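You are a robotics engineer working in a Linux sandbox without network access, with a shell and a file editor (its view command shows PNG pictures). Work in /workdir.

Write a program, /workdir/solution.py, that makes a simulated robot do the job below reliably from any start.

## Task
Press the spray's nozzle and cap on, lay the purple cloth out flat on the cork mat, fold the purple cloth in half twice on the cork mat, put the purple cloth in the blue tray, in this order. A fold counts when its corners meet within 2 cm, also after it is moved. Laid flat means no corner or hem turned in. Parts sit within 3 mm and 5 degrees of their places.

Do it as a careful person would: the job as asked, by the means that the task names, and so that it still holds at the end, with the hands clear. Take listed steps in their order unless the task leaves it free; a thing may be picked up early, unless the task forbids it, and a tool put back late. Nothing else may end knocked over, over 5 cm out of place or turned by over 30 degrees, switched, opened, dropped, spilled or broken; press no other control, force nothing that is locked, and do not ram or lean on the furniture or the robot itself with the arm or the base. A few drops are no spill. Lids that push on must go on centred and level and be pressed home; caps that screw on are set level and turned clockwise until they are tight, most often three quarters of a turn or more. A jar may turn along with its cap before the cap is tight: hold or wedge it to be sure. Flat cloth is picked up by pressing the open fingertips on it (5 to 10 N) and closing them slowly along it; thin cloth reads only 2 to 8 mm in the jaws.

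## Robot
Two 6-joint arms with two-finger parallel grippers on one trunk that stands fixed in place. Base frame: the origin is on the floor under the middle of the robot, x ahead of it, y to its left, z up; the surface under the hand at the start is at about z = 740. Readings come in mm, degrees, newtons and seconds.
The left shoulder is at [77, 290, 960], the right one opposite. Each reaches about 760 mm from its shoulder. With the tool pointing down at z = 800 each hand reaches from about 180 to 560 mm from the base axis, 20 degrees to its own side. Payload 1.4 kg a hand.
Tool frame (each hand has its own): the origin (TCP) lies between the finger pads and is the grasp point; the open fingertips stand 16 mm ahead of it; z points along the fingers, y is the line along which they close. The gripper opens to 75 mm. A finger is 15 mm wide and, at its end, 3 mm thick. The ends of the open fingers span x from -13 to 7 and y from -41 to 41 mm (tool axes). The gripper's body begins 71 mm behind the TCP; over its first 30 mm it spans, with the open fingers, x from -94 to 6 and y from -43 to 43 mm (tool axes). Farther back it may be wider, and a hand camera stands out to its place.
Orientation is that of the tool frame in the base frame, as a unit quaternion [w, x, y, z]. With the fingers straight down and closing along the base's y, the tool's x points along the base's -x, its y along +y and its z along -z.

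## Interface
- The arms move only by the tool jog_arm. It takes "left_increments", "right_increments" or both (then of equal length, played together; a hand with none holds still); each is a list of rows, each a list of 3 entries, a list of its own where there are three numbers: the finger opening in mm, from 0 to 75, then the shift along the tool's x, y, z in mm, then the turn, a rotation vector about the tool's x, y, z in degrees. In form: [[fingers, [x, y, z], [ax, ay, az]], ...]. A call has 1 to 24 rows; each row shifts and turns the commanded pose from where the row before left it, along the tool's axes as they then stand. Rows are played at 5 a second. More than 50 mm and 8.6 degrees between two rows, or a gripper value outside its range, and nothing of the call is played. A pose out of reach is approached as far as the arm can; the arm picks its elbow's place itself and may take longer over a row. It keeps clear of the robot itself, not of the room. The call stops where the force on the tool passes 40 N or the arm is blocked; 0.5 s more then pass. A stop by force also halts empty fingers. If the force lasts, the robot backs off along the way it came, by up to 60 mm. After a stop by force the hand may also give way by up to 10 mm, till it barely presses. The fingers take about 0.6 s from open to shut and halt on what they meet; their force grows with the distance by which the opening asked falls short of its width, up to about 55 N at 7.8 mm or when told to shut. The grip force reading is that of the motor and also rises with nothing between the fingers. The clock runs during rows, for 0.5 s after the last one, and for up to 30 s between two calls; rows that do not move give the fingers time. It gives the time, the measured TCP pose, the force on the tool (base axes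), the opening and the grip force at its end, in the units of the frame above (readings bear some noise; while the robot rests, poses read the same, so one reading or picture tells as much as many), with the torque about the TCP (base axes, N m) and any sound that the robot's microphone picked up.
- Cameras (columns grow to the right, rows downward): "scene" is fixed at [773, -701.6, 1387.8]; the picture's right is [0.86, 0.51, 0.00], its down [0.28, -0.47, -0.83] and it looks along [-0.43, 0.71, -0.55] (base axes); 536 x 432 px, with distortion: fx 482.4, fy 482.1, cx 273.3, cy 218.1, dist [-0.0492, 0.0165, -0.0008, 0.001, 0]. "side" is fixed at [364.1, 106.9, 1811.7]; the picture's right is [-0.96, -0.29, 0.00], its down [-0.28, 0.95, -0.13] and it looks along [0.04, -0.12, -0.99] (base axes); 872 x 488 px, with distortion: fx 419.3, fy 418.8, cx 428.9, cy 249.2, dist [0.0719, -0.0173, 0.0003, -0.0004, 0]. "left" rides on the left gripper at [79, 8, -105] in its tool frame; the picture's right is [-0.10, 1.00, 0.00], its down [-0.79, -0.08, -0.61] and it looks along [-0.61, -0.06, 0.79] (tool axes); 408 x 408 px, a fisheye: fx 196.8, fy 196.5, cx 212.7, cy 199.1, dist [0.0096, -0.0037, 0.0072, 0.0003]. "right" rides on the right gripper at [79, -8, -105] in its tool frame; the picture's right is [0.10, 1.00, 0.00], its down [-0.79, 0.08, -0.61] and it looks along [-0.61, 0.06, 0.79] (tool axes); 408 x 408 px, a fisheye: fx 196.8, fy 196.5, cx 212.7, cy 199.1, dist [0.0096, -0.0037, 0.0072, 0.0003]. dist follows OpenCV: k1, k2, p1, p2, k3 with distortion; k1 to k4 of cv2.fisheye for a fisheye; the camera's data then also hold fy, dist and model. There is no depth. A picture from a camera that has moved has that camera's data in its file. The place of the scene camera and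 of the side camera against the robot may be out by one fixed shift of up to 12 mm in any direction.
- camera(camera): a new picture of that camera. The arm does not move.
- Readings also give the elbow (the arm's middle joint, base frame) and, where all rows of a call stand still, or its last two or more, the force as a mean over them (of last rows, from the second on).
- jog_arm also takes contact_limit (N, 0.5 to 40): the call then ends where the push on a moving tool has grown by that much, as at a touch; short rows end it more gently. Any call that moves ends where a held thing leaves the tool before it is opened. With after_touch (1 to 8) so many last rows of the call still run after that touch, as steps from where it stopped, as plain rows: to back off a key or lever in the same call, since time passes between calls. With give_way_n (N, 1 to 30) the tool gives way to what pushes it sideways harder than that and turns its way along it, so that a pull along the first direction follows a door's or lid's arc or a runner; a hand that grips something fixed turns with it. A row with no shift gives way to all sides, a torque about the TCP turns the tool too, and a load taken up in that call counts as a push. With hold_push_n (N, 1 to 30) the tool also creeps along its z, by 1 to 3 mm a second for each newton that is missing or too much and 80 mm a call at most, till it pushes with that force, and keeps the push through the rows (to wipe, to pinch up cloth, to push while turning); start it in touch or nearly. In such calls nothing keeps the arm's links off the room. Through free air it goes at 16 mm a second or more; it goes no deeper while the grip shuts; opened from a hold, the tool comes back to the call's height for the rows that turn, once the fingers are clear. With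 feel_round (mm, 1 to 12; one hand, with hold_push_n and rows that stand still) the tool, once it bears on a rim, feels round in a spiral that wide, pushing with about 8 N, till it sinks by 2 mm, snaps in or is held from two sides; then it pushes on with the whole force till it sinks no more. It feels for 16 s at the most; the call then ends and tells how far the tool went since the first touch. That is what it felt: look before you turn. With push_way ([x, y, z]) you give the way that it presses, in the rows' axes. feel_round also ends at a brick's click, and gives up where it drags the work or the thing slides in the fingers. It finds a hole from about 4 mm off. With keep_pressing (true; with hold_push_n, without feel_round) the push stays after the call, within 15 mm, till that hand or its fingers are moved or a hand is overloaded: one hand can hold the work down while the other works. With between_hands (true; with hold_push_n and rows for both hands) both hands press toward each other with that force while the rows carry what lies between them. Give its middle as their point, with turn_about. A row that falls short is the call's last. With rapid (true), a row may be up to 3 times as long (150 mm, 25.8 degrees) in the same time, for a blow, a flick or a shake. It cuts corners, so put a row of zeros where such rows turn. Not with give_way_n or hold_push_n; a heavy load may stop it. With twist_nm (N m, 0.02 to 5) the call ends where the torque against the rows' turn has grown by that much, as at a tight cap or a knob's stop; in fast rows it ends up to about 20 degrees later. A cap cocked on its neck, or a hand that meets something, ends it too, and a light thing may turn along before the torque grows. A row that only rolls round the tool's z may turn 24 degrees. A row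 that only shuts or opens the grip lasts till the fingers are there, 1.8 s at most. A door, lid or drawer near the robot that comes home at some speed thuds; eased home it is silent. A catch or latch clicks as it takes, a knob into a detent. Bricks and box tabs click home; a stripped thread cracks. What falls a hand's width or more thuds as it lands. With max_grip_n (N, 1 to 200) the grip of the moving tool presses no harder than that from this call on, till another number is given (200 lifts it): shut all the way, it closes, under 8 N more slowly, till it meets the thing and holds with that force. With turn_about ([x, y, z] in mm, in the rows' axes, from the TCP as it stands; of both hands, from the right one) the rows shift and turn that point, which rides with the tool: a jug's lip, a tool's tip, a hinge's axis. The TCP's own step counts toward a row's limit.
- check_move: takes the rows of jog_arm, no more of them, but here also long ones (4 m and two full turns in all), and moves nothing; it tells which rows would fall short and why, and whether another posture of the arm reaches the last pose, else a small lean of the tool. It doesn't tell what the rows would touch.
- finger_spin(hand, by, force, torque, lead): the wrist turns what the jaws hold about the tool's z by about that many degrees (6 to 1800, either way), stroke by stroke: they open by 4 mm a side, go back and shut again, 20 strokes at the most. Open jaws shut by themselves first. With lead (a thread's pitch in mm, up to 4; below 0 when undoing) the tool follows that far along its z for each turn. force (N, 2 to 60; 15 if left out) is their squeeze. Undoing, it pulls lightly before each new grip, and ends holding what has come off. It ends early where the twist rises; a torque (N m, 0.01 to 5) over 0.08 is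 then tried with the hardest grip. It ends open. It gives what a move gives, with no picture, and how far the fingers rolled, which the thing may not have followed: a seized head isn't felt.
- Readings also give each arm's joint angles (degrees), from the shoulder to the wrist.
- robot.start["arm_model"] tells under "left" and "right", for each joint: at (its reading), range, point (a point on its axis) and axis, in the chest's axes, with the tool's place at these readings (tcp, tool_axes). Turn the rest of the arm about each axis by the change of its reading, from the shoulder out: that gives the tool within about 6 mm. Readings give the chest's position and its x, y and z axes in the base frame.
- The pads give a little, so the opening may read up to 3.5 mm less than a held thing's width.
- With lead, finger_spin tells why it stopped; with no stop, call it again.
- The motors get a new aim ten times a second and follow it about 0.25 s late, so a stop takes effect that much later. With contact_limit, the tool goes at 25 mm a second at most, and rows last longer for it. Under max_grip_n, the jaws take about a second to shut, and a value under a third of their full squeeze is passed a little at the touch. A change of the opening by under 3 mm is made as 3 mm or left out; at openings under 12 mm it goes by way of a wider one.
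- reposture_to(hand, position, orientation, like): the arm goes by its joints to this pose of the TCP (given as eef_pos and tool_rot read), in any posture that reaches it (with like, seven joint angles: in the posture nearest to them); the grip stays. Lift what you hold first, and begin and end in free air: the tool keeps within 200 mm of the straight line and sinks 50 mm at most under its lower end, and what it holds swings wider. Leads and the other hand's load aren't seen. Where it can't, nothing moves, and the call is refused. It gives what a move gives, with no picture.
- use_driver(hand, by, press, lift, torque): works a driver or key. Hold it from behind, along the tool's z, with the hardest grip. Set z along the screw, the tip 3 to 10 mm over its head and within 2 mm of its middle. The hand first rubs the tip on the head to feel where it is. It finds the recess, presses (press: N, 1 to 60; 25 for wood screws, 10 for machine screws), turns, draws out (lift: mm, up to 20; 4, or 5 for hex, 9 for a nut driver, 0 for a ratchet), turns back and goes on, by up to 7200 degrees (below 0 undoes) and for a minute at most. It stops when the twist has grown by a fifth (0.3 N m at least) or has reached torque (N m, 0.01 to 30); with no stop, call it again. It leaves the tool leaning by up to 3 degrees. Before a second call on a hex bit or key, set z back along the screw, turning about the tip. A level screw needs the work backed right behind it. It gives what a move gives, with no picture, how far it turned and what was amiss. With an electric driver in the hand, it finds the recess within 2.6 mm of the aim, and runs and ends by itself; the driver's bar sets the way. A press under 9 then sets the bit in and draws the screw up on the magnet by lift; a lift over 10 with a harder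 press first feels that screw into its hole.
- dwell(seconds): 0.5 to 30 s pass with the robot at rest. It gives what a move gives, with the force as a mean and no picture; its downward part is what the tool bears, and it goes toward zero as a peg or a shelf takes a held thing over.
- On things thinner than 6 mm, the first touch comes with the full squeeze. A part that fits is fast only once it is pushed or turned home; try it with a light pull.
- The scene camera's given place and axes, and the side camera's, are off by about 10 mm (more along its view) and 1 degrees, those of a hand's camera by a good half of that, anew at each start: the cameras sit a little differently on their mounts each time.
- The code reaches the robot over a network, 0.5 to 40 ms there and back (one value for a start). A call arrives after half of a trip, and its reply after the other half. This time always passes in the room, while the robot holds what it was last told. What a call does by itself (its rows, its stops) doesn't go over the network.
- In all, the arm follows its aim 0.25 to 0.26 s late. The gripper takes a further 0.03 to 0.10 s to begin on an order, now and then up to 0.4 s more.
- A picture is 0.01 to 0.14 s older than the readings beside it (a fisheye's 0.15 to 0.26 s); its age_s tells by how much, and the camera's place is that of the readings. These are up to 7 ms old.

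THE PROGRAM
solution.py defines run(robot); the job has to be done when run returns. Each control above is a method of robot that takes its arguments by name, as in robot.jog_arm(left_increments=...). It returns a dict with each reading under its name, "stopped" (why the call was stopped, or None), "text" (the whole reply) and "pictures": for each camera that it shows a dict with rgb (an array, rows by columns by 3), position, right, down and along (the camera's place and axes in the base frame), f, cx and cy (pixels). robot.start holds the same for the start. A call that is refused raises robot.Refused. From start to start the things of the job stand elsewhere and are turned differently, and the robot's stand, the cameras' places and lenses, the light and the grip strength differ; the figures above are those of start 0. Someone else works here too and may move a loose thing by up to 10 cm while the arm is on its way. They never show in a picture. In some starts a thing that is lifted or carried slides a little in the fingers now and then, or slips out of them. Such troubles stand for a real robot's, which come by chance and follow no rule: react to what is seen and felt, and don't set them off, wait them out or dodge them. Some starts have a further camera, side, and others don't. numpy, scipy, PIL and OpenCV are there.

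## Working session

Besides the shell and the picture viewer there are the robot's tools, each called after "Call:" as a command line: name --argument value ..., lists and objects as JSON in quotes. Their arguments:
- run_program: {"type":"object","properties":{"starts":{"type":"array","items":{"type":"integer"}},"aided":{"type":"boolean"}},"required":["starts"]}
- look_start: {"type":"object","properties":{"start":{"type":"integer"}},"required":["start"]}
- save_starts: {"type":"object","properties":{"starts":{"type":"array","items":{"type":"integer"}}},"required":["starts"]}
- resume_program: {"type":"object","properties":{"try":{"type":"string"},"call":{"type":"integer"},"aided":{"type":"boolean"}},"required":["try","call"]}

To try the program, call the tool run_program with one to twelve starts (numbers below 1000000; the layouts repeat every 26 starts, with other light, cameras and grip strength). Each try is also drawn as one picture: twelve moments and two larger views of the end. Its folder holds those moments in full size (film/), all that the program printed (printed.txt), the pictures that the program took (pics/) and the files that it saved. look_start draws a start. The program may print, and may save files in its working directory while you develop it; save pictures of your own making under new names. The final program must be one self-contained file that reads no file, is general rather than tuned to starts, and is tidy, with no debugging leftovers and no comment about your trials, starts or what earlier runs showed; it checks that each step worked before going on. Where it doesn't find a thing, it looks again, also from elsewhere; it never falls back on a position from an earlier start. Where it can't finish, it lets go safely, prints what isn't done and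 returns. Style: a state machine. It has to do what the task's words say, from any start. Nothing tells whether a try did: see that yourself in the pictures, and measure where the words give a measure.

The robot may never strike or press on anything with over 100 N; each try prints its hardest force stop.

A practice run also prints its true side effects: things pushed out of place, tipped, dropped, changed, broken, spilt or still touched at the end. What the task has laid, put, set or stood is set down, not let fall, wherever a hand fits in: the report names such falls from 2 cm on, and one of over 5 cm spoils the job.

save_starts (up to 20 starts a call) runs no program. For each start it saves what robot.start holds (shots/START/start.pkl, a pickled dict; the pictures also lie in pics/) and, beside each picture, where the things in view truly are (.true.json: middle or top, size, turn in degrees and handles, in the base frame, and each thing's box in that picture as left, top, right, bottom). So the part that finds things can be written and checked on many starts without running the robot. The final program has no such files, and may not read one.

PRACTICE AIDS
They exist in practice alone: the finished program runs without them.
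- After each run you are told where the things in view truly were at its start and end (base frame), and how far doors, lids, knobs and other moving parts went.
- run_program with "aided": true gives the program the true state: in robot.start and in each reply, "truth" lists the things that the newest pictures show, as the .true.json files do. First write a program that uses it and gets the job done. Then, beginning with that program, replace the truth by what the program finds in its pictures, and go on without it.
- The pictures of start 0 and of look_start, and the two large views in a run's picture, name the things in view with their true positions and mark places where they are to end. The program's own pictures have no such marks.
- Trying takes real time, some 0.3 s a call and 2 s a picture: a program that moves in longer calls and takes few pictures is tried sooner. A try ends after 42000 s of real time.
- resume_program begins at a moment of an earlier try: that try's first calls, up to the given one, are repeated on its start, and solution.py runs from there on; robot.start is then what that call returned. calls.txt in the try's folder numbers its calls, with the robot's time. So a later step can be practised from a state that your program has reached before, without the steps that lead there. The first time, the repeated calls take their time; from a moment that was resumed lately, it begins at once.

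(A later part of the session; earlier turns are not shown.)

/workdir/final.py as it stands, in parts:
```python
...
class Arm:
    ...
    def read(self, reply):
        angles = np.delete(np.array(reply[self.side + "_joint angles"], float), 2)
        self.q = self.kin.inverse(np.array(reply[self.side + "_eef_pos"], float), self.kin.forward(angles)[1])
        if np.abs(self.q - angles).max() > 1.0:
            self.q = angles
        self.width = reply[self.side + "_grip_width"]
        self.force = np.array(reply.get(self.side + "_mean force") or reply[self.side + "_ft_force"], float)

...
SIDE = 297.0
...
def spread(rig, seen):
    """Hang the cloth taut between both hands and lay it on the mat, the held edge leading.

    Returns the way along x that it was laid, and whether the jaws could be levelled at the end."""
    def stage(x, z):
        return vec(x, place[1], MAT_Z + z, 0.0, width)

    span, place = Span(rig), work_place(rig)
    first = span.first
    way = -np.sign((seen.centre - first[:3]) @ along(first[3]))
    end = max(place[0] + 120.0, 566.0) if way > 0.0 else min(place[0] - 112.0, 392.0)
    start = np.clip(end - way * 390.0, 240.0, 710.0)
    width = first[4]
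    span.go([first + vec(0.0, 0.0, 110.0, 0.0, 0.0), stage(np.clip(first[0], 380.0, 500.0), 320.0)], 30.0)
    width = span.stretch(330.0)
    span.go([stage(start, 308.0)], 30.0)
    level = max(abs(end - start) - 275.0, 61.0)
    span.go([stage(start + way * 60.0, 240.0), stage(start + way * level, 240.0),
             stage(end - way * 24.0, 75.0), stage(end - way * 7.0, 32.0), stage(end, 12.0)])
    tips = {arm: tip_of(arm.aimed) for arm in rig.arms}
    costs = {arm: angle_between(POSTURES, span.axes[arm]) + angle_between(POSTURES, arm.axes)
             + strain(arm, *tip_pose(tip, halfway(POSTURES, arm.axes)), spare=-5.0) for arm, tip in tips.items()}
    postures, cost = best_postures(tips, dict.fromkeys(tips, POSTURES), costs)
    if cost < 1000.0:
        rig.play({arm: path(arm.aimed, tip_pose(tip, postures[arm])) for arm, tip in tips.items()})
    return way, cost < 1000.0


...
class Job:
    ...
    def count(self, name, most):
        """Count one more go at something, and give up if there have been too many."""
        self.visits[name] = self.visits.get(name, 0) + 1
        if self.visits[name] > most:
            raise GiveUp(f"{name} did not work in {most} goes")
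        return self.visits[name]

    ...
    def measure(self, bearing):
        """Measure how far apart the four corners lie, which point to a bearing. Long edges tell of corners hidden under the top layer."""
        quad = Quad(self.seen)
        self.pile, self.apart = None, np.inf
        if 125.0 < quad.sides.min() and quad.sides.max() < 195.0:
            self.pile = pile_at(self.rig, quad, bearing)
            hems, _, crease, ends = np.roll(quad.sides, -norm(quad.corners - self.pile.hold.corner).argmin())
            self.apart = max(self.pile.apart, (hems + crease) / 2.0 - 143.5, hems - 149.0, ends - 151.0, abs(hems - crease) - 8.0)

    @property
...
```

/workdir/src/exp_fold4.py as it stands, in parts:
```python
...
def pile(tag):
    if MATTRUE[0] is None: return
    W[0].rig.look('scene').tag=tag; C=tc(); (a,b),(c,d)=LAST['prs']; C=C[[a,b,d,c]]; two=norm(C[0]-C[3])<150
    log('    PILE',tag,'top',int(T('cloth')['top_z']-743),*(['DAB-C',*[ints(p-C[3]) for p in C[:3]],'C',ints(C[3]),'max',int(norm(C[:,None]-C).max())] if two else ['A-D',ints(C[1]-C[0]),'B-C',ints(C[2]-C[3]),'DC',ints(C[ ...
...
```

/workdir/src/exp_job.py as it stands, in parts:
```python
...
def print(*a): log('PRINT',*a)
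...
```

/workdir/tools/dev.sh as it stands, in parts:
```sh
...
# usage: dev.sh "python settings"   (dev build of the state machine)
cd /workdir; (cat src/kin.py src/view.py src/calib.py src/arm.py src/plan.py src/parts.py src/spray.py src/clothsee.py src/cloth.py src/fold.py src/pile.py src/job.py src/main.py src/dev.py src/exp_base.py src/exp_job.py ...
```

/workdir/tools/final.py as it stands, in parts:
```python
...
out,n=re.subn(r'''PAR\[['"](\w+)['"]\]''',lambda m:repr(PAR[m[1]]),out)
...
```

```bash
cd /workdir; cat src/kin.py; cat src/arm.py; cat src/main.py
```

```text
import itertools
import re
import time

import cv2
import numpy as np
from scipy import ndimage
from scipy.optimize import least_squares
from scipy.spatial.distance import pdist
from scipy.spatial.transform import Rotation

# ---------------------------------------------------------------- geometry

UP = np.array([0.0, 0.0, 1.0])
TOOL_DOWN = np.diag([-1.0, 1.0, -1.0])


def vec(*values):
    return np.array(values, float)


def norm(v):
    return np.linalg.norm(v, axis=-1)


def unit(v):
    return np.asarray(v, float) / np.maximum(norm(v), 1e-9)[..., None]


def wrap(degrees):
    return (degrees + 180.0) % 360.0 - 180.0


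def rot(axis, degrees):
    """Rotation matrices about the x, y or z axis (0, 1, 2)."""
    angle = np.radians(degrees)
    m = np.zeros(np.shape(angle) + (3, 3))
    i, j = (axis + 1) % 3, (axis + 2) % 3
    m[..., axis, axis] = 1.0
    m[..., i, i] = m[..., j, j] = np.cos(angle)
    m[..., j, i] = np.sin(angle)
    m[..., i, j] = -m[..., j, i]
    return m


def from_rotvec(degrees):
    return Rotation.from_rotvec(np.array(degrees, float), degrees=True).as_matrix()


def to_rotvec(matrix):
    return Rotation.from_matrix(matrix).as_rotvec(degrees=True)


def apply(matrix, v):
    return (matrix @ np.asarray(v, float)[..., None])[..., 0]


def heading(v):
    return np.degrees(np.arctan2(v[..., 1], v[..., 0]))


def along(degrees):
    angle = np.radians(degrees)
    return np.stack([np.cos(angle), np.sin(angle), np.zeros_like(angle)], -1)


def at_height(point, z):
    return vec(point[0], point[1], z)


def tool_axes(yaw, tilt, lean=0.0):
    """The tool pointing down, tilted forward toward the heading yaw; the jaws close across it."""
    return rot(2, yaw) @ rot(0, lean) @ rot(1, -np.asarray(tilt, float)) @ TOOL_DOWN


class Kinematics:
    """Closed-form model of one arm; joints are yaw, shoulder, elbow, wrist pitch, yaw, roll."""

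    SHOULDER_OUT, UPPER, FORE, FORE_UP, WRIST = 20.0, 264.0, 245.0, 60.0, 74.0
    TCP = vec(44.0, 0.0, 166.3)

    def __init__(self, model, chest):
        self.base = vec(model["point"][0][0], model["point"][0][1], chest[2])
        self.sign = -np.sign(model["axis"][0][2])
        self.limits = np.delete(np.array(model["range"], float), 2, axis=0)

    def chain(self, q):
        """Shoulder, elbow, two wrist points, TCP and the tool's axes."""
        q = np.moveaxis(q, -1, 0)
        turn = rot(2, -self.sign * q[0])
        shoulder = self.base + turn[..., 0] * self.SHOULDER_OUT
        elbow = shoulder + (turn @ rot(1, q[1]))[..., 2] * self.UPPER
        wrist = elbow + turn @ rot(1, q[1] + q[2] - 90.0) @ vec(self.FORE, 0.0, self.FORE_UP)
        frame = turn @ rot(1, q[1] + q[2] + q[3] - 180.0)
        hand = wrist - frame[..., 2] * self.WRIST
        axes = frame @ rot(0, self.sign * (q[4] - 90.0)) @ rot(2, self.sign * q[5]) @ TOOL_DOWN
        return shoulder, elbow, wrist, hand, hand + axes @ self.TCP, axes

    def forward(self, q):
        return self.chain(q)[4:]

    def inverse(self, point, axes):
        """Joint angles for poses; where the arm is too short, it is left nearly straight."""
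        hand = point - axes @ self.TCP - self.base
        yaw = heading(hand)
        local = rot(2, -yaw) @ axes @ TOOL_DOWN
        side = -np.degrees(np.arcsin(np.clip(local[..., 1, 2], -1.0, 1.0)))
        pitch = np.arctan2(local[..., 0, 2], local[..., 2, 2])
        roll = np.degrees(np.arctan2(local[..., 1, 0], local[..., 1, 1]))
        r = norm(hand[..., :2]) - self.SHOULDER_OUT + self.WRIST * np.sin(pitch)
        z = hand[..., 2] + self.WRIST * np.cos(pitch)
        fore = np.hypot(self.FORE, self.FORE_UP)
        bend = np.arccos(np.clip((r * r + z * z - self.UPPER ** 2 - fore ** 2) / (2 * self.UPPER * fore), -1, 0.9925))
        shoulder = np.degrees(np.arctan2(r, z) - np.arctan2(fore * np.sin(bend), self.UPPER + fore * np.cos(bend)))
        elbow = np.degrees(bend + np.arctan2(self.FORE_UP, self.FORE))
        return np.stack([-self.sign * yaw, shoulder, elbow, wrap(np.degrees(pitch) + 180.0 - shoulder - elbow),
                         90.0 + self.sign * side, self.sign * roll], -1)

    def margin(self, q):
        """Degrees left to the nearest joint limit or to a straight elbow."""
        ends = np.minimum(q - self.limits[:, 0], self.limits[:, 1] - q).min(-1)
        return np.minimum(ends, (q[..., 2] - 26.0) / 2.0)

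    def deflection(self, q, softness, force=UP):
        """The tool's shift and turn under a force on its fingertips."""
        points, axes = self.forward(np.vstack([q, q + 0.01 * np.eye(6)]))
        twists = np.hstack([points[1:] - points[0], to_rotvec(axes[1:] @ axes[0].T)]) / 0.01
        tips = (points + 14.0 * axes[:, :, 2]) @ force
        return (softness * np.degrees(tips[1:] - tips[0]) / 10.0) @ twists

    def load(self, q):
        """Rough gravity torque (N m) on the three pitch joints and the wrist's yaw joint."""
        shoulder, elbow, wrist, hand, _, axes = self.chain(q)
        masses = [(1.4, (shoulder + elbow) / 2), (1.0, (elbow + wrist) / 2), (0.8, (wrist + hand) / 2),
                  (0.7, hand + axes[..., 2] * 60.0)]
        out = along(-self.sign * q[..., 0])
        across = np.cross(out, UP) * self.sign
        levers = [(shoulder, out), (elbow, out), (wrist, out), (hand, across)]
        return np.stack([sum(m * ((p - pivot) * way).sum(-1) for m, p in masses[i:]) * 0.0098
                         for i, (pivot, way) in enumerate(levers)], -1)


# ---------------------------------------------------------------- arms

class Failed(Exception):
    """A step did not work; the message says what was seen or felt."""


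class GiveUp(Exception):
    """The job cannot be finished; the message says why."""


# What the fits raise on a picture that shows too little.
UNREADABLE = (ValueError, IndexError)


def path(start, end, step=30.0, turn=7.0):
    """Evenly spaced poses on the straight way from one pose to another, without the first."""
    spin = to_rotvec(start[1].T @ end[1])
    count = int(np.ceil(max(1.0, norm(end[0] - start[0]) / step, norm(spin) / turn)))
    return [(start[0] + (end[0] - start[0]) * k / count, start[1] @ from_rotvec(spin * k / count))
            for k in range(1, count + 1)]


class Arm:
    """One arm. Its point and axes are the true pose of the tool, as far as the model knows it."""

    LINK_GIVE = vec(0.04, 0.04, 0.05, 0.5, 0.7, 0.7)
    MOTOR_GIVE = vec(0.15, 0.125, 0.125, 1.8, 2.2, 2.5)

    def __init__(self, rig, side, start):
        self.rig, self.side = rig, side
        self.kin = Kinematics(start["arm_model"][side], start["chest position"])
        self.read(start)
        camera = View(start["pictures"][side])
        point, axes = self.aim = self.kin.forward(self.q)
        self.model = TrueArm(self.kin, (axes.T @ (camera.origin - point), axes.T @ camera.axes))
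        self.grip = min(self.width, OPEN)
        self.held, self.unloaded = None, []

    def read(self, reply):
        angles = np.delete(np.array(reply[self.side + "_joint angles"], float), 2)
        self.q = self.kin.inverse(np.array(reply[self.side + "_eef_pos"], float), self.kin.forward(angles)[1])
        if np.abs(self.q - angles).max() > 1.0:
            self.q = angles
        self.width = reply[self.side + "_grip_width"]
        self.force = np.array(reply.get(self.side + "_mean force") or reply[self.side + "_ft_force"], float)

    @property
    def pose(self):
        return self.model.tool(self.q)

    @property
    def point(self):
        return self.pose[0]

    @property
    def axes(self):
        return self.pose[1]

    @property
    def aimed(self):
        """The true pose that the motors are told to hold."""
        return self.model.tool(self.kin.inverse(*self.aim))

    def resync(self, lost, exact=False):
        """Keep the notion of the commanded pose near the measured one: stops and limits change it."""
        point, axes = self.kin.forward(self.q)
        miss, turn = point - self.aim[0], to_rotvec(self.aim[1].T @ axes)
        share = 1.0 if lost else 0.0 if exact else 1.0 if norm(miss) > 20.0 or norm(turn) > 6.0 else 0.15
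        self.aim = self.aim[0] + share * miss, self.aim[1] @ from_rotvec(share * turn)

    def margin(self, point, axes):
        return self.kin.margin(self.model.joints(point, axes))

    def rows(self, poses, grips):
        """Rows that take the commanded pose through true poses, and the commanded pose after each."""
        rows, aims = [], [self.aim]
        for pose, grip in zip(poses, grips):
            point, axes = aims[-1]
            goal = aims[-1] if pose is None else self.kin.forward(self.model.joints(*pose))
            shift, turn = axes.T @ (goal[0] - point), to_rotvec(axes.T @ goal[1])
            shift, turn = shift / max(1.0, norm(shift) / 49.0), turn / max(1.0, norm(turn) / 8.5)
            rows.append([float(np.clip(grip, 0.0, OPEN)), shift.tolist(), turn.tolist()])
            aims.append((point + axes @ shift, axes @ from_rotvec(turn)))
        return rows, aims[1:]

    def play(self, poses, grips=None, **options):
        return self.rig.play({self: poses}, None if grips is None else {self: grips}, **options)

    def move(self, point, axes=None, step=30.0, grip=None, **options):
        start = self.aimed
        poses = path(start, (np.asarray(point, float), start[1] if axes is None else axes), step)
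        return self.play(poses, None if grip is None else [grip] * len(poses), **options)

    def shift(self, by, **options):
        return self.move(self.aimed[0] + by, **options)

    def sink(self, goal, axes, most=3.0, step=2.5, onward=False):
        """Go straight down to a point in short steps, or till the push passes most (N), gives way or something snaps.

        Under a push the soft joints would swing the tool aside, so the command leads against that.
        It starts in free air unless it goes onward from a touch. Returns the push, the height and whether it snapped."""
        self.unloaded = self.unloaded if onward else []
        point, push, peak, snapped = self.point, 3.0 * onward, 0.0, False
        for _ in range(70):
            give = vec(0.0, 0.0, -np.clip(point[2] - goal[2], 0.5, step), 0.0, 0.0, 0.0)
            if push:
                give = self.kin.deflection(self.q, self.LINK_GIVE + self.MOTOR_GIVE)
                give *= -min(3.0, 4.0 / give[2])
            lean = to_rotvec(axes @ self.axes.T) - self.kin.deflection(self.q, self.LINK_GIVE)[3:] * push
            lean *= 0.25 * (norm(lean) > 1.5)
            aside = at_height(goal - point, 0.0) * (0.8 if push else 0.45)
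            aimed = self.aimed
            stopped = self.play([(aimed[0] + give[:3] + aside, from_rotvec(give[3:] + lean) @ aimed[1]), None, None], exact=True, pushing=True)
            recent = self.unloaded[-8:] or [self.force[2]]
            push = self.force[2] - np.median(recent)
            if push < np.clip(np.ptp(recent) + 1.5, 3.0, 6.0):
                self.unloaded.append(self.force[2])
                push = 0.0
            point = self.point + self.kin.deflection(self.q, self.LINK_GIVE)[:3] * push
            peak, snapped = max(peak, push), "snap" in str(self.rig.reply.get("heard"))
            log('      sink', round(push, 1), point - goal, self.force, snapped)
            if snapped or stopped or push > most or peak > max(push + 6.0, 9.0) or point[2] < goal[2] + 0.4:
                break
            if push and norm((point - goal)[:2]) > 7.0:
                break
        return push, point[2], snapped

    def fingers(self, opening, rows=1, **options):
        openings = np.linspace(min(self.width, OPEN), opening, rows + 1)[1:]
        return self.play([None] * rows, openings, **options)

    def glimpse(self):
        """The hand camera's view, placed by the arm's model alone: best for seeing things against the hand."""
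        if not self.rig.at_rest:
            self.play([None] * 2)
            self.rig.at_rest = True
        view = View(self.rig.picture(self.side))
        view.origin, view.axes = self.model.camera(self.q)
        return view

    def look(self):
        """The hand camera's view, placed by the mat. A view from a new posture also refines the model."""
        view = self.glimpse()
        if len(self.model.poses) < 80 and all(np.abs(pose[0] - self.q).max() > 5.0 for pose in self.model.poses):
            self.model.learn(view, self.q, self.width, self.rig.mat)
        view.origin, view.axes = self.model.camera(self.q)
        self.rig.mat.locate(view, (0.25, 1.5))
        return view


class Rig:
    """The robot: both arms and the fixed cameras."""

    def __init__(self, robot):
        self.robot = robot
        self.left, self.right = self.arms = [Arm(self, side, robot.start) for side in ("left", "right")]
        self.fixed = {name: None for name in ("scene", "side") if name in robot.start["pictures"]}
        self.mat = self.tray = None
        self.posts, self.at_rest = {}, False

    def picture(self, name):
        return self.robot.camera(camera=name)["pictures"][name]

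    def look(self, name):
        """A fixed camera's view, placed by the mat the first time that it shows the mat well."""
        view = View(self.picture(name))
        if self.fixed[name] is not None:
            view.origin, view.axes = self.fixed[name]
        elif self.mat.locate(view, (1.0, 15.0)) is not None:
            self.fixed[name] = view.origin, view.axes
        view.placed = self.fixed[name] is not None
        return view

    def play(self, poses, grips=None, exact=False, pushing=False, **options):
        """Play poses (None: stay) and openings for one arm or both. Returns why it stopped, if that was a slip or came of pushing."""
        grips, self.at_rest = grips or {}, False
        count = max(len(p) for p in poses.values())
        plans = {}
        for arm, way in poses.items():
            openings = list(grips.get(arm, [arm.grip]))
            plans[arm] = arm.rows(list(way) + [None] * (count - len(way)), openings + openings[-1:] * count)
        for first in range(0, count, 24):
            rows = {arm.side + "_increments": plan[0][first:first + 24] for arm, plan in plans.items()}
            self.reply = self.robot.jog_arm(**rows, **options)
            for arm in self.arms:
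                arm.read(self.reply)
            for arm, (played, aims) in plans.items():
                last = min(first + 24, count) - 1
                arm.grip, arm.aim = played[last][0], aims[last]
                arm.resync(bool(self.reply["stopped"]) or "hold_push_n" in options, exact)
            stopped = self.reply["stopped"]
            if stopped and not pushing and "left the tool" not in stopped:
                raise Failed(stopped)
            if stopped:
                return stopped
        return None

    def stand_down(self, reason):
        """Let go of everything safely and tell what is left undone."""
        try:
            if self.right.held is not None:
                put_aside(self.right)
            self.recover()
        except (Failed, self.rig.robot.Refused) as trouble:
            print(f"The hands could not be got clear: {trouble}")
        undone = [f"the {kind.name} is not on" for kind in self.loose] + ["the cloth does not lie folded twice in the tray"]
        print(f"Not done: {', '.join(undone)} ({reason}).")


def run(robot):
    job = Job(robot)
    state = job.calibrate
    try:
        while state is not None:
            try:
                state = state()
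            except (Failed, robot.Refused, *UNREADABLE) as trouble:
                print(f"{state.__name__}: {trouble}")
                job.count("recovering", 150)
                job.setbacks += 1
                state = job.recover
    except GiveUp as reason:
        job.stand_down(reason)
```

```bash
cd /workdir; sed -i 's/\bSWING\b/OLDSW/g' src/exp_fold*.py; python3 - <<'E'
def sub(p,a,b):
    s=open(p).read(); assert s.count(a)==1,(p,a); open(p,'w').write(s.replace(a,b))
sub('src/job.py','''            self.apart = max(self.pile.apart, (hems + crease) / 2.0 - 143.5, hems - 149.0, ends - 151.0, abs(hems - crease) - 8.0)
''','''            too_long = max((hems + crease) / 2.0 - 143.5, hems - 149.0, ends - 151.0)
            misshapen = max(abs(hems - crease) - 8.0, np.ptp(quad.sides) - 6.0, quad.wobble + 6.0)
            self.apart = max(self.pile.apart, too_long, misshapen)
'''.replace('abs(hems - crease) - 8.0, ',''))
sub('src/job.py','which point to a bearing. Long edges tell of corners hidden under the top layer."""','which point to a bearing. The outline tells of corners that are hidden."""')
sub('src/cloth.py',"    level = max(abs(end - start) - 275.0, 61.0)\n","    level, width = max(abs(end - start) - 275.0, 61.0), min(width, SIDE + 6.0)\n")
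s=open('src/kin.py').read()
open('src/kin.py','w').write('''"""Press the spray's nozzle and cap on, lay the cloth flat on the mat, fold it twice and put it in the tray.

The class Job at the end is the state machine. The arms' readings and the cameras' places are some degrees and millimetres out,
so all of them are first fitted to the edges of the cork mat. Each step is checked by sight or by feel, and a fold whose corners
do not meet is opened and made again. Units are millimetres, degrees, newtons and seconds.
"""
'''+s)
E
tools/py tools/final.py; awk 'length>140{print FILENAME":"FNR": "length}' final.py; python3 - <<'E'
import ast
src=open('/workdir/final.py').read(); t=ast.parse(src)
for f in ast.walk(t):
    if isinstance(f,ast.FunctionDef):
        st={n.id for n in ast.walk(f) if isinstance(n,ast.Name) and isinstance(n.ctx,ast.Store)}|{a.arg for a in f.args.args}
        ld={n.id for n in ast.walk(f) if isinstance(n,ast.Name) and isinstance(n.ctx,ast.Load)}
        u=st-ld-{'_','self','cls'}
        if u: print(f.name,f.lineno,u)
sa={n.attr for n in ast.walk(t) if isinstance(n,ast.Attribute) and isinstance(n.ctx,ast.Store)}
la={n.attr for n in ast.walk(t) if isinstance(n,ast.Attribute) and isinstance(n.ctx,ast.Load)}
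print('attrs',sa-la)
E
grep -n -i "trial\|debug\|earlier\|truth\|open(\|start [0-9]\|TODO\|log(" final.py | cut -c1-160; grep -n "#" final.py | cut -c1-170
```

```text
lines 2478 PAR inlined 0 undefined set()
unused ['__init__']
long lines 1
final.py:569: 143
final.py:951: 143
final.py:1666: 152
final.py:1720: 147
final.py:1849: 143
final.py:2272: 148
blobs 251 {'count'}
headroom 727 {'y'}
turn_over 1177 {'points'}
stroke 1460 {'rig'}
spread_from 2296 {'unlike'}
attrs set()
2025:    shade = np.log(view.sample(view.image.sum(-1), grid) + 0.05)
18:# ---------------------------------------------------------------- geometry
149:# ---------------------------------------------------------------- cameras
219:# ---------------------------------------------------------------- calibration on the cork mat
457:# ---------------------------------------------------------------- arms
467:# What the fits raise on a picture that shows too little.
654:# ---------------------------------------------------------------- choosing postures
665:# Room round the mat that is not the job's (low and high corner): wall, parts board, repair stand, leaflet.
838:# ---------------------------------------------------------------- seeing the spray's parts
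1019:# ---------------------------------------------------------------- handling the spray's parts
1122:        # At the pads' edge the part would spring out under a push: take it again.
1236:        # A touch that comes early means that the bottle is nearer to the camera than it seemed.
1269:# ---------------------------------------------------------------- seeing the cloth
1398:# ---------------------------------------------------------------- handling the cloth
1400:SHUT = 1.2  # the opening asked for to hold cloth
1401:FIRM = 0.9  # the least opening read with a fresh grip on it
1726:# ---------------------------------------------------------------- folding and stowing
1727:# For a fold, corners are taken by their edges, led over an arc and laid on the other corners.
1923:# Stages of the second fold: the hand's bearing from the crease, its height, its share of the first distance, its turn, lean and added tilt.
2006:# ---------------------------------------------------------------- judging a fold
2103:# ---------------------------------------------------------------- the job
2108:    # Places over the mat's middle (x, y outward, z) and postures (yaw, tilt, lean) from which a hand sees the mat.
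2111:    # Places (x, y from the mat's middle) and postures (yaw, tilt) from which the right hand sees the spray's parts.
2114:    # Limits for a fold's measure, which allows for the pile's height. In the tray it also has to leave room for hidden corners.
```

```bash
cd /workdir; sed -n '762,1268p' final.py
```

```text
    total = costs[0][order[0]][:, None] + costs[1][order[1]] + 1000.0 * (apart < 30.0) + 4.0 * np.maximum(60.0 - apart, 0.0)
    picks = np.unravel_index(total.argmin(), total.shape)
    return {arm: options[arm][best[pick]] for arm, best, pick in zip(arms, order, picks)}, total.min()


def home(arm):
    """A pose at the arm's own side, clear of the work."""
    return vec(300.0, arm.rig.mat.centre[1] + 395.0 if arm is arm.rig.left else -290.0, 1030.0), tool_axes(0.0, 5.0)


def lifted(arm, angles):
    """The joint angles with the hand raised straight up, over the bottle's height if it reaches that far."""
    point, axes = arm.model.tool(angles)
    heights = [z for z in np.arange(935.0, point[2], -15.0) if arm.margin(at_height(point, z), axes) > 0.0]
    return arm.model.joints(at_height(point, heights[0]), axes) if heights else angles


def joint_ways(ends, step=35.0):
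    """Poses for each arm between two sets of joint angles, in equal numbers of rows, kept from dipping to the bench."""
    for count in range(1, 200):
        ways = {arm: arm.model.tool(a + (b - a) * np.linspace(0, 1, count + 1)[:, None]) for arm, (a, b) in ends.items()}
        if all(norm(np.diff(points, axis=0)).max() < step and angle_between(axes[1:], axes[:-1]).max() < 7.5
               for points, axes in ways.values()):
            break
    for points, _ in ways.values():
        points[:, 2] = np.maximum(points[:, 2], min(points[0, 2], points[-1, 2], MAT_Z + 110.0))
    return ways


def glide(rig, goals, grips=None):
    """Move hands through free air by their joints, by the shortest route that keeps them clear."""
    now = {arm: arm.kin.inverse(*arm.aim) for arm in rig.arms}
    end = {arm: arm.model.joints(*goals[arm]) if arm in goals else now[arm] for arm in rig.arms}
    rest = {arm: arm.model.joints(*home(arm)) for arm in rig.arms}
    stops = {arm: [(now[arm], now[arm]), (end[arm], end[arm]), (now[arm], end[arm]), (rest[arm], rest[arm]), (rest[arm], end[arm]),
                   (now[arm], rest[arm]), (lifted(arm, now[arm]), lifted(arm, end[arm]))][:7 if arm in goals else 1] for arm in rig.arms}
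    routes = [[now, end]] + [[now, *({rig.left: a, rig.right: b} for a, b in zip(left, right)), end]
                             for left in stops[rig.left] for right in stops[rig.right]]
    best = None
    for route in sorted(routes, key=lambda r: sum(max(np.abs(a[arm] - b[arm]).max() for arm in a) for a, b in zip(r, r[1:]))):
        legs = [joint_ways({arm: (a[arm], b[arm]) for arm in a}) for a, b in zip(route, route[1:])
                if any(a[arm] is not b[arm] for arm in a)]
        if not legs:
            return None
        ways = {arm: [np.concatenate([leg[arm][k][leg is not legs[0]:] for leg in legs]) for k in (0, 1)] for arm in rig.arms}
        covers = [balls(arm, *ways[arm]) for arm in rig.arms]
        rooms = [gap(*covers) - 35.0] + [finger_room(rig.posts, *ways[arm]) for arm in goals]
        rooms += [headroom(cover, rig) for arm, cover in zip(rig.arms, covers) if arm in goals]
        lack = max(min(15.0, room[0], room[-1]) - 1.0 - room.min() for room in rooms)
        if best is None or lack < best[0]:
            best = lack, ways
        if lack <= 0.0:
            break
    if best[0] > 15.0:
        raise Failed("there is no clear way for the arms")
    return rig.play({arm: list(zip(*best[1][arm]))[1:] for arm in goals}, grips)


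def plan_carry(starts, ways, wishes, step=22.0):
    """Poses that lead fingertips along ways together, each hand as near as it can be to the axes wished for, and their cost."""
    last, poses, worst = starts, {arm: [] for arm in ways}, 0.0
    for k in range(len(next(iter(ways.values())))):
        tips = {arm: way[k] for arm, way in ways.items()}
        options = {arm: EASINGS @ wishes[arm][k] for arm in ways}
        costs = {arm: angle_between(EASINGS, np.eye(3)) + angle_between(options[arm], last[arm][1]) ** 2 / 60.0 for arm in ways}
        postures, cost = best_postures(tips, options, costs)
        goals, worst = {arm: tip_pose(tips[arm], postures[arm]) for arm in ways}, max(worst, cost)
        count = max(len(path(last[arm], goals[arm], step)) for arm in ways)
        for arm in ways:
            start, spin = tip_of(last[arm]), to_rotvec(last[arm][1].T @ postures[arm])
            poses[arm] += [tip_pose(start + (tips[arm] - start) * share, last[arm][1] @ from_rotvec(spin * share))
                           for share in np.arange(1, count + 1) / count]
        last = goals
    return poses, worst


# ---------------------------------------------------------------- seeing the spray's parts

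def teal(image):
    """How far green and blue stand above red, and the pixels of the label's and cap's colour."""
    red, green, blue = np.moveaxis(image, -1, 0)
    rise = np.minimum(green, blue) - red
    return rise, (rise > 0.27 * green + 0.012) & (np.abs(blue - green) < 0.6 * rise)


def black(image):
    """How dark each pixel is, and the pixels of the nozzle's colour."""
    return -0.35 * np.minimum(image[..., 0], 1.0), (image.max(-1) < 0.42) & (np.ptp(image, axis=-1) < 0.12)


def at_pixels(image, pixels):
    pixels = pixels.astype(np.float32).reshape(-1, pixels.shape[-2], 2)
    return cv2.remap(image.astype(np.float32), pixels[..., 0], pixels[..., 1], cv2.INTER_CUBIC, borderMode=cv2.BORDER_REPLICATE)


class Cylinder:
    """A round part of one colour, fitted to its outline in any number of views."""

    solid = True

    def __init__(self, centre, axis=UP):
        self.centre, self.axis = np.array(centre, float), axis

    def contour(self, view):
        """Points on the outline, with their outward normals and lengths in the picture."""
        height = (view.origin - self.centre) @ self.axis
        eye = view.origin - self.centre - height * self.axis
        edge, half = np.arccos(self.radius / max(norm(eye), self.radius)), self.length / 2
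        upper = 2 * np.pi - edge if self.solid and height > half else -edge
        lower = edge - 2 * np.pi if self.solid and height < -half else edge
        legs = [(edge, -half, edge, half), (edge, half, upper, half), (-edge, half, -edge, -half), (-edge, -half, lower, -half)]
        angle, offset = np.vstack([np.linspace(leg[:2], leg[2:], 16, endpoint=False) for leg in legs]).T[..., None]
        points = self.centre + offset * self.axis + self.radius * (
            np.cos(angle) * unit(eye) + np.sin(angle) * np.cross(self.axis, unit(eye)))
        pixels = view.project(points)
        normals = (np.roll(pixels, -1, 0) - np.roll(pixels, 1, 0))[:, ::-1] * [0.5, -0.5]
        return points, unit(normals) * np.sign((normals * (pixels - pixels.mean(0))).sum()), norm(normals)

    def scale(self, view):
        return view.focal[0] / norm(self.centre - view.origin)

    def scores(self, view, contrast, shifts, step):
        """How well the outline lies on the colour's edge, for each shift of the part."""
        points, normals, lengths = self.contour(view)
        pixels, reach = view.project(points + shifts[:, None]), 0.8 + step * self.scale(view)
        rise = sum(at_pixels(contrast, pixels - gap * normals) - at_pixels(contrast, pixels + gap * normals)
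                   for gap in (reach, 0.45 * reach))
        return np.tanh(np.maximum(rise, 0.0) / 0.5) @ lengths

    def fit(self, views, steps=(1.0, 0.3, 0.1), ways=np.eye(3)[:2]):
        """Slide the part along some ways, and turn it if it lies on its side, till its outline fits the views."""
        contrasts = [self.colour(view.image)[0] for view in views]
        grid = (np.indices([9] * len(ways)).reshape(len(ways), -1).T - 4) @ np.array(ways)
        grid = grid[np.argsort(norm(grid))]
        for step in steps:
            turns = [0.0] if self.upright else vec(0, -1, 1, -2, 2, -3, 3) * (25.0 if step > 3.0 else 3.0 * step)
            tried = [type(self)(self.centre, rot(2, turn) @ self.axis) for turn in turns]
            scores = np.array([sum(part.scores(view, contrast, grid * step, step) for view, contrast in zip(views, contrasts))
                               for part in tried])
            turn, shift = np.unravel_index(scores.argmax(), scores.shape)
            self.centre, self.axis, self.score = self.centre + grid[shift] * step, tried[turn].axis, scores.max()
        return self

    def agreement(self, view):
        """The share of the outline that has the part's colour inside it and an edge on it."""
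        points, normals, lengths = self.contour(view)
        contrast, mask = self.colour(view.image)
        pixels, gap = view.project(points), 1.0 + 0.8 * self.scale(view)
        inside, outside = pixels - gap * normals, pixels + gap * normals
        good = (at_pixels(contrast, inside) - at_pixels(contrast, outside) > 0.045) & (at_pixels(mask, inside - 0.5 * gap * normals) > 0.5)
        return float((good & view.shows(pixels))[0] @ lengths / lengths.sum())

    @property
    def upright(self):
        return abs(self.axis[2]) > 0.7

    @property
    def height(self):
        """The middle's height over what the part rests on."""
        return self.length / 2 if self.upright else self.radius

    @property
    def post(self):
        radius = self.radius if self.upright else np.hypot(self.radius, self.length / 2)
        return self.centre, radius, self.centre[2] + self.height

    @classmethod
    def rested(cls, views, mat, place, steps):
        """The part near a place on the bench, standing or lying, whichever fits the views better."""
        parts = [cls(place, axis) for axis in cls.attitudes]
        for part in parts:
            for some in (steps[:2], steps[2:]):
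                part.centre[2] = mat.ground(part.centre) + part.height
                part.fit(views, some)
        return max(parts, key=lambda part: part.score * (cls.favour if part.upright else 1.0))

    @classmethod
    def find(cls, views, mat, others=()):
        """The best fit among the patches of the part's colour and size on the bench, or None."""
        found, tried = [], []
        for view in views:
            _, _, stats, middles = cv2.connectedComponentsWithStats(cls.colour(view.image)[1].astype(np.uint8))
            for area, middle in zip(stats[1:, 4], middles[1:]):
                seed = cls(view.on_plane(middle, TABLE_Z + cls(np.zeros(3)).height))
                size = area / seed.scale(view) ** 2 / (2.0 * cls.radius * cls.length)
                if (0.1 < size < 2.5 and area > 12 and mat.near(seed.centre)
                        and all(norm(seed.centre - place) > cls.radius for place in tried)):
                    tried.append(seed.centre)
                    found.append(cls.rested(views, mat, seed.centre, (cls.radius / 3.2, 2.0, 1.0, 0.5)))
        found = [part for part in found if all(norm((part.centre - other.centre)[:2]) > 0.9 * (cls.radius + other.radius) for other in others)]
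        support = [np.sort([part.agreement(view) for view in views])[-2:].mean() for part in found]
        return found[int(np.argmax(support))] if found and max(support) > cls.enough else None


class Bottle(Cylinder):
    """The bottle, known by its label."""

    name, radius, length, height, enough, least = "bottle", 21.2, 60.5, 43.5, 0.29, 0.15
    colour, attitudes, favour, solid = staticmethod(teal), [UP], 1.0, False

    @property
    def foot(self):
        return self.centre - UP * self.height

    @property
    def post(self):
        return self.centre, self.radius + 1.0, self.foot[2] + 132.0

    def orient(self, views):
        """Find the way that the label faces. It goes two thirds of the way round."""
        normals = along(np.arange(0.0, 360.0, 10.0))
        points = self.centre + normals * self.radius + UP * np.linspace(-26.0, 26.0, 7)[:, None, None]
        votes, seen = 0.0, 0.0
        for view in views:
            facing = np.maximum(normals @ unit(view.origin - self.centre), 0.0) * view.shows(view.project(self.centre))
            votes = votes + facing * (np.minimum(2.0 * at_pixels(teal(view.image)[1], view.project(points)).mean(0), 1.0) - 0.5)
            seen = seen + facing
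        matches = np.tanh(4.0 * (normals @ normals.T + 0.47)) @ (votes / (seen + 0.2))
        self.front = unit(np.exp(2.0 * (matches - matches.max())) @ normals)


class Fitting(Cylinder):
    """A part that is pushed on the bottle. Once it is oriented, its axis points out of its open end.

    Heights of its rim on the bottle: near the top (entry), surely on its way (guided) and home (seat).
    The fingertips take it at a height (hold) over its rim."""

    attitudes = [-UP, along(0.0)]

    def orient(self, views):
        """Tell the open end by the shade inside its rim. Returns whether a view showed an end well enough."""
        votes = 0.0
        for view in views:
            eye = unit(view.origin - self.centre)
            facing, near = eye @ self.axis, unit(eye - (eye @ self.axis) * self.axis)
            if abs(facing) * self.scale(view) * self.bore > 0.9 + self.bore / 6 and self.agreement(view) > 0.7:
                face = self.centre + np.sign(facing) * self.axis * self.length / 2
                ring = along(np.arange(0.0, 360.0, 30.0))[:, :2] @ [near, np.cross(self.axis, near)]
                shade, light = (np.median(at_pixels(view.image[..., 1], view.project(face + radius * ring)))
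                                for radius in (0.4 * self.bore, self.rim))
                votes += np.sign(facing) * np.clip(self.dark - shade / light, -0.2, 0.2)
        self.axis = self.axis * (-1.0 if votes < 0.0 else 1.0)
        return abs(votes) > 0.12 or (self.upright and votes == 0.0)


class Nozzle(Fitting):
    name, radius, length, bore, rim, dark, enough, least, favour = "nozzle", 7.0, 16.0, 2.5, 4.5, 0.43, 0.6, 0.35, 1.08
    entry, guided, seat, hold, grip = 112.0, 109.0, 106.3, 3.5, 55.0
    colour = staticmethod(black)


class Cap(Fitting):
    name, radius, length, bore, rim, dark, enough, least, favour = "cap", 13.0, 36.0, 12.0, 11.6, 0.72, 0.65, 0.4, 1.0
    entry, guided, seat, hold, grip = 116.0, 101.0, 92.0, 16.0, 30.0
    colour = staticmethod(teal)


# ---------------------------------------------------------------- handling the spray's parts

HOLD = vec(2.0, 0.0, 9.0)
FINE_YAWS, FINE_TILTS = (grid.ravel() for grid in np.meshgrid(np.arange(-180.0, 180.0, 5.0), np.arange(-50.0, 58.0, 2.5)))
FINE = tool_axes(FINE_YAWS, FINE_TILTS)


def outward(arm, point):
    return heading(point - arm.kin.base)


def clash(posts, points, clear):
    """Whether points come near a post."""
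    hit = np.zeros(points.shape[:-1], bool)
    for place, radius, top in posts.values():
        hit |= (norm((points - place)[..., :2]) < radius + clear) & (points[..., 2] < top + 3.0)
    return hit


def other_posts(rig, part):
    return {name: post for name, post in rig.posts.items() if name != part.name}


def peek(arm, point, yaw, distance=170.0):
    """A close view of a point, as near as may be along a heading, past the bottle."""
    origin = arm.model.camera_mount()[0]
    options = []
    for more in (0.0, 50.0, 110.0, 180.0):
        points = point - POSTURES @ (origin + (distance + more) * vec(-0.36, 0.0, 0.93))
        cost = np.abs(wrap(YAWS - yaw)) + np.abs(TILTS - 25.0) + 0.25 * more + strain(arm, points, POSTURES, (0.0, -25.0))
        sight = point + (points + POSTURES @ origin - point) * np.linspace(0.1, 0.9, 9)[:, None, None]
        for place, radius, top in arm.rig.posts.values():
            if norm((place - point)[:2]) > radius:
                cost += 150.0 * ((norm((sight - place)[..., :2]) < radius + 16.0) & (sight[..., 2] < top + 10.0)).any(0)
        cost += 1000.0 * ((points[:, 2] - lowest_tip(POSTURES) < 820.0) | (finger_room(arm.rig.posts, points - UP * 10.0, POSTURES) < 15.0))
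        options.append((cost.min(), points[cost.argmin()], POSTURES[cost.argmin()]))
    cost, *pose = min(options, key=lambda option: option[0])
    if cost > 1000.0:
        raise Failed("the hand cannot get a close view")
    glide(arm.rig, {arm: pose})
    return arm.look()


def close_in(arm, part, goal, axes, opening=None):
    """Come straight down to a pose that goes with a part, placing the part against the hand on the way."""
    glide(arm.rig, {arm: (goal() + UP * 70.0, axes)}, None if opening is None else {arm: [opening]})
    for height in (70.0, 30.0, 0.0):
        if height < 70.0:
            arm.move(goal() + UP * height, axes, step=15.0)
        view = arm.look()
        view.origin, view.axes = arm.model.camera(arm.q)
        steep = unit(view.origin - part.centre)[2] > 0.55 or height == 70.0
        fitted = type(part)(part.centre, part.axis).fit([view], (2.5, 1.0, 0.3, 0.1), np.eye(3)[:2] if steep else [axes[:, 1], UP])
        if fitted.agreement(view) > part.least:
            part.centre, part.axis = fitted.centre, fitted.axis
        elif not height:
            raise Failed(f"the {part.name} is not where it was seen")
    return view


def across_sight(arm, part, view):
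    """Two directions across a view's line of sight to a part."""
    return [arm.axes[:, 1], np.cross(arm.axes[:, 1], unit(part.centre - view.origin))]


def grasp_poses(arm, part, axes):
    """Poses that straddle a part, and what each costs. At the end of the arm's reach they take its near end."""
    tip = at_height(part.centre, part.centre[2] - part.height + (part.hold if part.upright else 3.0))
    others = other_posts(arm.rig, part)
    middle = tip_pose(tip, axes, HOLD)[0]
    points = np.array([middle, middle + 2.0 * UP - along(outward(arm, tip)) * (3.0 if part.upright else 0.3 * part.length)])
    cost = strain(arm, points, np.array([axes, axes]), (0.0, 30.0), -2.0, others) + [[0.0], [120.0]]
    cost += 3.0 * np.maximum(np.degrees(np.arcsin(axes[:, 2, 0])) - 30.0, 0.0)
    for side in (-1.0, 1.0):
        for spot in (vec(3.0, side * (part.radius + 10.0), 14.0), vec(-3.0, side * (part.radius + 14.0), -5.0)):
            cost += 300.0 * clash(others, points + axes @ spot, 8.0)
    return points[cost.argmin(0), np.arange(len(axes))], cost.min(0)


def grasp(arm, part, axes):
    """Close the fingers on a part and lift it. The arm then knows the part's place in the tool's frame."""
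    def goal():
        return grasp_poses(arm, part, axes[None])[0][0]

    endwise = abs(part.axis @ axes[:, 1])
    opening = 2.0 * part.radius + 16.0 + (part.length - part.radius) * endwise
    close_in(arm, part, lambda: goal() + UP * (part.height + 14.0), axes, opening)
    del arm.rig.posts[part.name]
    height = arm.sink(goal(), axes, 4.0, 3.0)[1]
    view = arm.glimpse()
    part.fit([view], (0.4, 0.1), across_sight(arm, part, view))
    if height > goal()[2] + 7.0 or part.agreement(view) < 0.25:
        raise Failed(f"the fingers did not come down round the {part.name}")
    for again in (True, True, False):
        arm.fingers(0.0, 4, max_grip_n=part.grip)
        view = arm.glimpse()
        if abs(arm.width + 1.5 - (part.length if endwise > 0.7 else 2.0 * part.radius)) > 4.0:
            raise Failed(f"the fingers missed the {part.name}")
        part.centre = part.centre + ((arm.point - part.centre) @ arm.axes[:, 1]) * arm.axes[:, 1]
        part.fit([view], (0.6, 0.3, 0.1), across_sight(arm, part, view)[1:])
        miss = at_height(goal() - arm.point, 0.0)
        if not again or miss @ axes[:, 0] < 3.0:
            break
        # At the pads' edge the part would spring out under a push: take it again.
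        arm.fingers(opening, 3)
        arm.shift(miss + UP * 2.0)
        arm.sink(at_height(goal(), height), axes, 4.0)
    arm.held = type(part)(arm.axes.T @ (part.centre - arm.point), arm.axes.T @ part.axis)
    arm.held.clear = part.agreement(view)
    arm.shift(UP * 60.0, step=15.0)


def follow_slide(arm, view):
    """Note how far the held part has slid down in the fingers. Returns whether it still sits straight in them."""
    held = arm.held
    if arm.width < 2.0 * held.radius - 5.0:
        arm.held = None
        raise Failed(f"the {held.name} slipped out of the fingers")
    part = type(held)(arm.point + arm.axes @ held.centre, arm.axes @ held.axis).fit([view], (1.5, 0.5, 0.1), [UP])
    held.centre = arm.axes.T @ (part.centre - arm.point)
    return part.agreement(view) > 0.6 * held.clear


def free_spot(rig, part):
    """A handy spot for a part on the mat's right half, clear of the other parts."""
    others = other_posts(rig, part)
    spots = rig.mat.centre + np.array([(x, y, 0.0) for x in np.arange(-140.0, 141.0, 20.0) for y in np.arange(-150.0, 1.0, 25.0)])
    return spots[(norm(spots[:, :2] - [390.0, -160.0]) + 500.0 * clash(others, spots, 110.0)
                  + 500.0 * clash(others, spots, 50.0)).argmin()]


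def set_down(arm, spot, axes):
    """Put the held part on a spot of the bench and draw the hand up."""
    height = type(arm.held)(spot, axes @ arm.held.axis).height
    over_bottle(arm, spot)
    glide(arm.rig, {arm: (spot + UP * (height + 45.0) - axes @ arm.held.centre, axes)})
    follow_slide(arm, arm.glimpse())
    goal = spot + UP * height - axes @ arm.held.centre
    arm.move(goal + UP * 14.0, axes, step=12.0)
    arm.sink(goal - UP * 8.0, axes, 3.0, 2.0)
    let_go(arm)


def put_aside(arm):
    """Stand the held part on a free spot, the same way up as it is held. Returns the spot."""
    spot, turns = free_spot(arm.rig, arm.held), np.arange(-180.0, 180.0, 10.0)
    axes = rot(2, turns) @ arm.axes
    points = spot + UP * arm.held.length / 2 - axes @ arm.held.centre
    set_down(arm, spot, axes[(strain(arm, points, axes, (0.0, 50.0)) + 0.1 * np.abs(turns)).argmin()])
    return spot


def let_go(arm):
    arm.play([arm.pose] * 3, np.linspace(arm.width, min(arm.width + 20.0, OPEN), 4)[1:])
    arm.held = None
    arm.shift(UP * 50.0, step=12.0)


def turn_over(arm, part):
    """Take a part to a free spot and stand it on its open end, or else lay it so that it can be stood up next."""
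    spot = free_spot(arm.rig, part)
    points, costs = grasp_poses(arm, part, FINE)
    askew = np.degrees(np.arcsin(np.abs(FINE[:, :, 1] @ part.axis).clip(0.0, 1.0)))
    costs = costs + np.minimum(askew, 110.0 - askew) * 4.0
    point = spot + UP * (part.length / 2 + 2.0)
    places = strain(arm, np.tile(point, (len(FINE), 1)), FINE, (0.0, 50.0), posts=other_posts(arm.rig, part))
    picks, puts = np.argsort(costs)[:300], np.flatnonzero(places < 1000.0)
    after = np.einsum("pij,gj->gpi", FINE[puts], part.axis @ FINE[picks])
    standing = np.degrees(np.arccos(np.clip(-after[..., 2], -1.0, 1.0))) * 15.0 + 2000.0 * (askew[picks, None] > 8.0)
    lying = 400.0 + np.abs(after[..., 2]) * 2000.0 + np.abs(wrap(heading(after) - outward(arm, spot)))
    total = costs[picks, None] + places[puts] + np.minimum(standing, lying)
    pick, put = np.unravel_index(total.argmin(), total.shape)
    if costs[picks[pick]] > 1000.0:
        raise Failed(f"the {part.name} is out of reach")
    grasp(arm, part, FINE[picks[pick]])
    set_down(arm, spot, FINE[puts[put]])
    return type(part)(spot + UP * 15.0, after[pick, put])


def over_bottle(arm, goal):
    """Lift the hand over the bottle's height if the bottle is near its way."""
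    way = arm.point + np.linspace(0.0, 1.0, 20)[:, None] * at_height(goal - arm.point, 0.0)
    if clash(arm.rig.posts, way - UP * 50.0, 70.0).any():
        arm.move(at_height(arm.aimed[0], 925.0), step=20.0)


def pressing_costs(arm, bottle, height, axes):
    """Costs of postures for pushing down on the bottle with the fingertips at a height over its foot.

    The push should pass near the wrist's soft joints, the elbow be well bent and the camera see the label."""
    points = tip_pose(bottle.foot + UP * height, axes, HOLD)[0]
    cost = strain(arm, points, axes, (0.0, 45.0), posts={"bottle": (bottle.centre, 22.0, bottle.foot[2] + 90.0)})
    _, _, wrist, hand = arm.kin.chain(arm.kin.inverse(points, axes))[:4]
    out = along(outward(arm, hand))
    cost += 0.5 * np.hypot(((points - wrist) * out).sum(-1), ((points - hand) * np.cross(UP, out)).sum(-1))
    cost += 2.0 * np.maximum(50.0 - arm.model.joints(points + UP * 25.0, axes)[:, 2], 0.0)
    cost += 2.0 * np.maximum(np.abs(wrap(heading(axes[:, :, 0]) - heading(bottle.front))) - 100.0, 0.0)
    return cost + 1000.0 * (axes[:, 2, 0] > 0.0)


def push_on(arm, bottle):
    """Centre the held part over the bottle and push it home, trying spots round about. Returns whether it went on."""
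    def over(height):
        return bottle.foot + UP * (height + held.length / 2) - axes @ held.centre

    held = arm.held
    upright = np.abs(FINE @ held.axis + UP).max(1)
    axes = FINE[(pressing_costs(arm, bottle, held.seat + held.hold, FINE) + 3000.0 * upright).argmin()]
    axes = from_rotvec(np.degrees(np.cross(UP, axes @ held.axis))) @ axes
    over_bottle(arm, bottle.centre)
    view = close_in(arm, bottle, lambda: over(held.entry + 18.0), axes)
    ahead, clear, way = unit(np.cross(axes[:, 1], UP)), bottle.agreement(view), 0.0
    for nudge in (0.0, 2.0, 3.5, -1.8, -3.5, 1.0):
        if not follow_slide(arm, view):
            return False
        goal = over(held.seat - 6.0) + ahead * nudge * way
        _, touch, snapped = arm.sink(goal, axes, 3.5, 2.5)
        # A touch that comes early means that the bottle is nearer to the camera than it seemed.
        way = way or np.sign(over(held.entry + 1.5)[2] - touch)
        if not snapped:
            push, height, snapped = arm.sink(goal, axes, 18.0, 2.0, onward=True)
        if not snapped and push > 14.0 and height < max(touch - 1.5, over(held.guided)[2]):
            push, height, snapped = arm.sink(goal, axes, 29.0, 2.0, onward=True)
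        if snapped:
            return True
        arm.play([arm.pose])
        arm.shift(UP * 16.0, step=6.0)
        if Bottle(bottle.centre + UP * 6.0).fit([arm.glimpse()], (2.5, 0.8), [UP]).centre[2] > bottle.centre[2] + 7.0:
            arm.sink(goal, axes, 30.0, 2.0)
            return True
        arm.move(over(held.entry + 24.0), axes, step=8.0)
        arm.sink(over(held.entry + 16.0), axes, 4.0, 3.0)
        view = arm.glimpse()
        if bottle.fit([view], (1.0, 0.3, 0.1)).agreement(view) < 0.5 * clear:
            raise Failed("the bottle has moved")
    return False


def press_home(arm, bottle, kind):
    """Press on a part that sits too high on the bottle with the shut fingertips."""
    def over(height):
        return tip_pose(bottle.foot + UP * (height + kind.length), axes, vec(4.0, 0.0, 15.0))[0]

    axes = FINE[pressing_costs(arm, bottle, kind.seat + kind.length, FINE).argmin()]
    close_in(arm, bottle, lambda: over(kind.entry + 16.0), axes, 0.0)
    arm.sink(over(kind.seat - 6.0), axes, 32.0, 2.0)
    arm.play([arm.pose])
    arm.shift(UP * 50.0, step=12.0)
```

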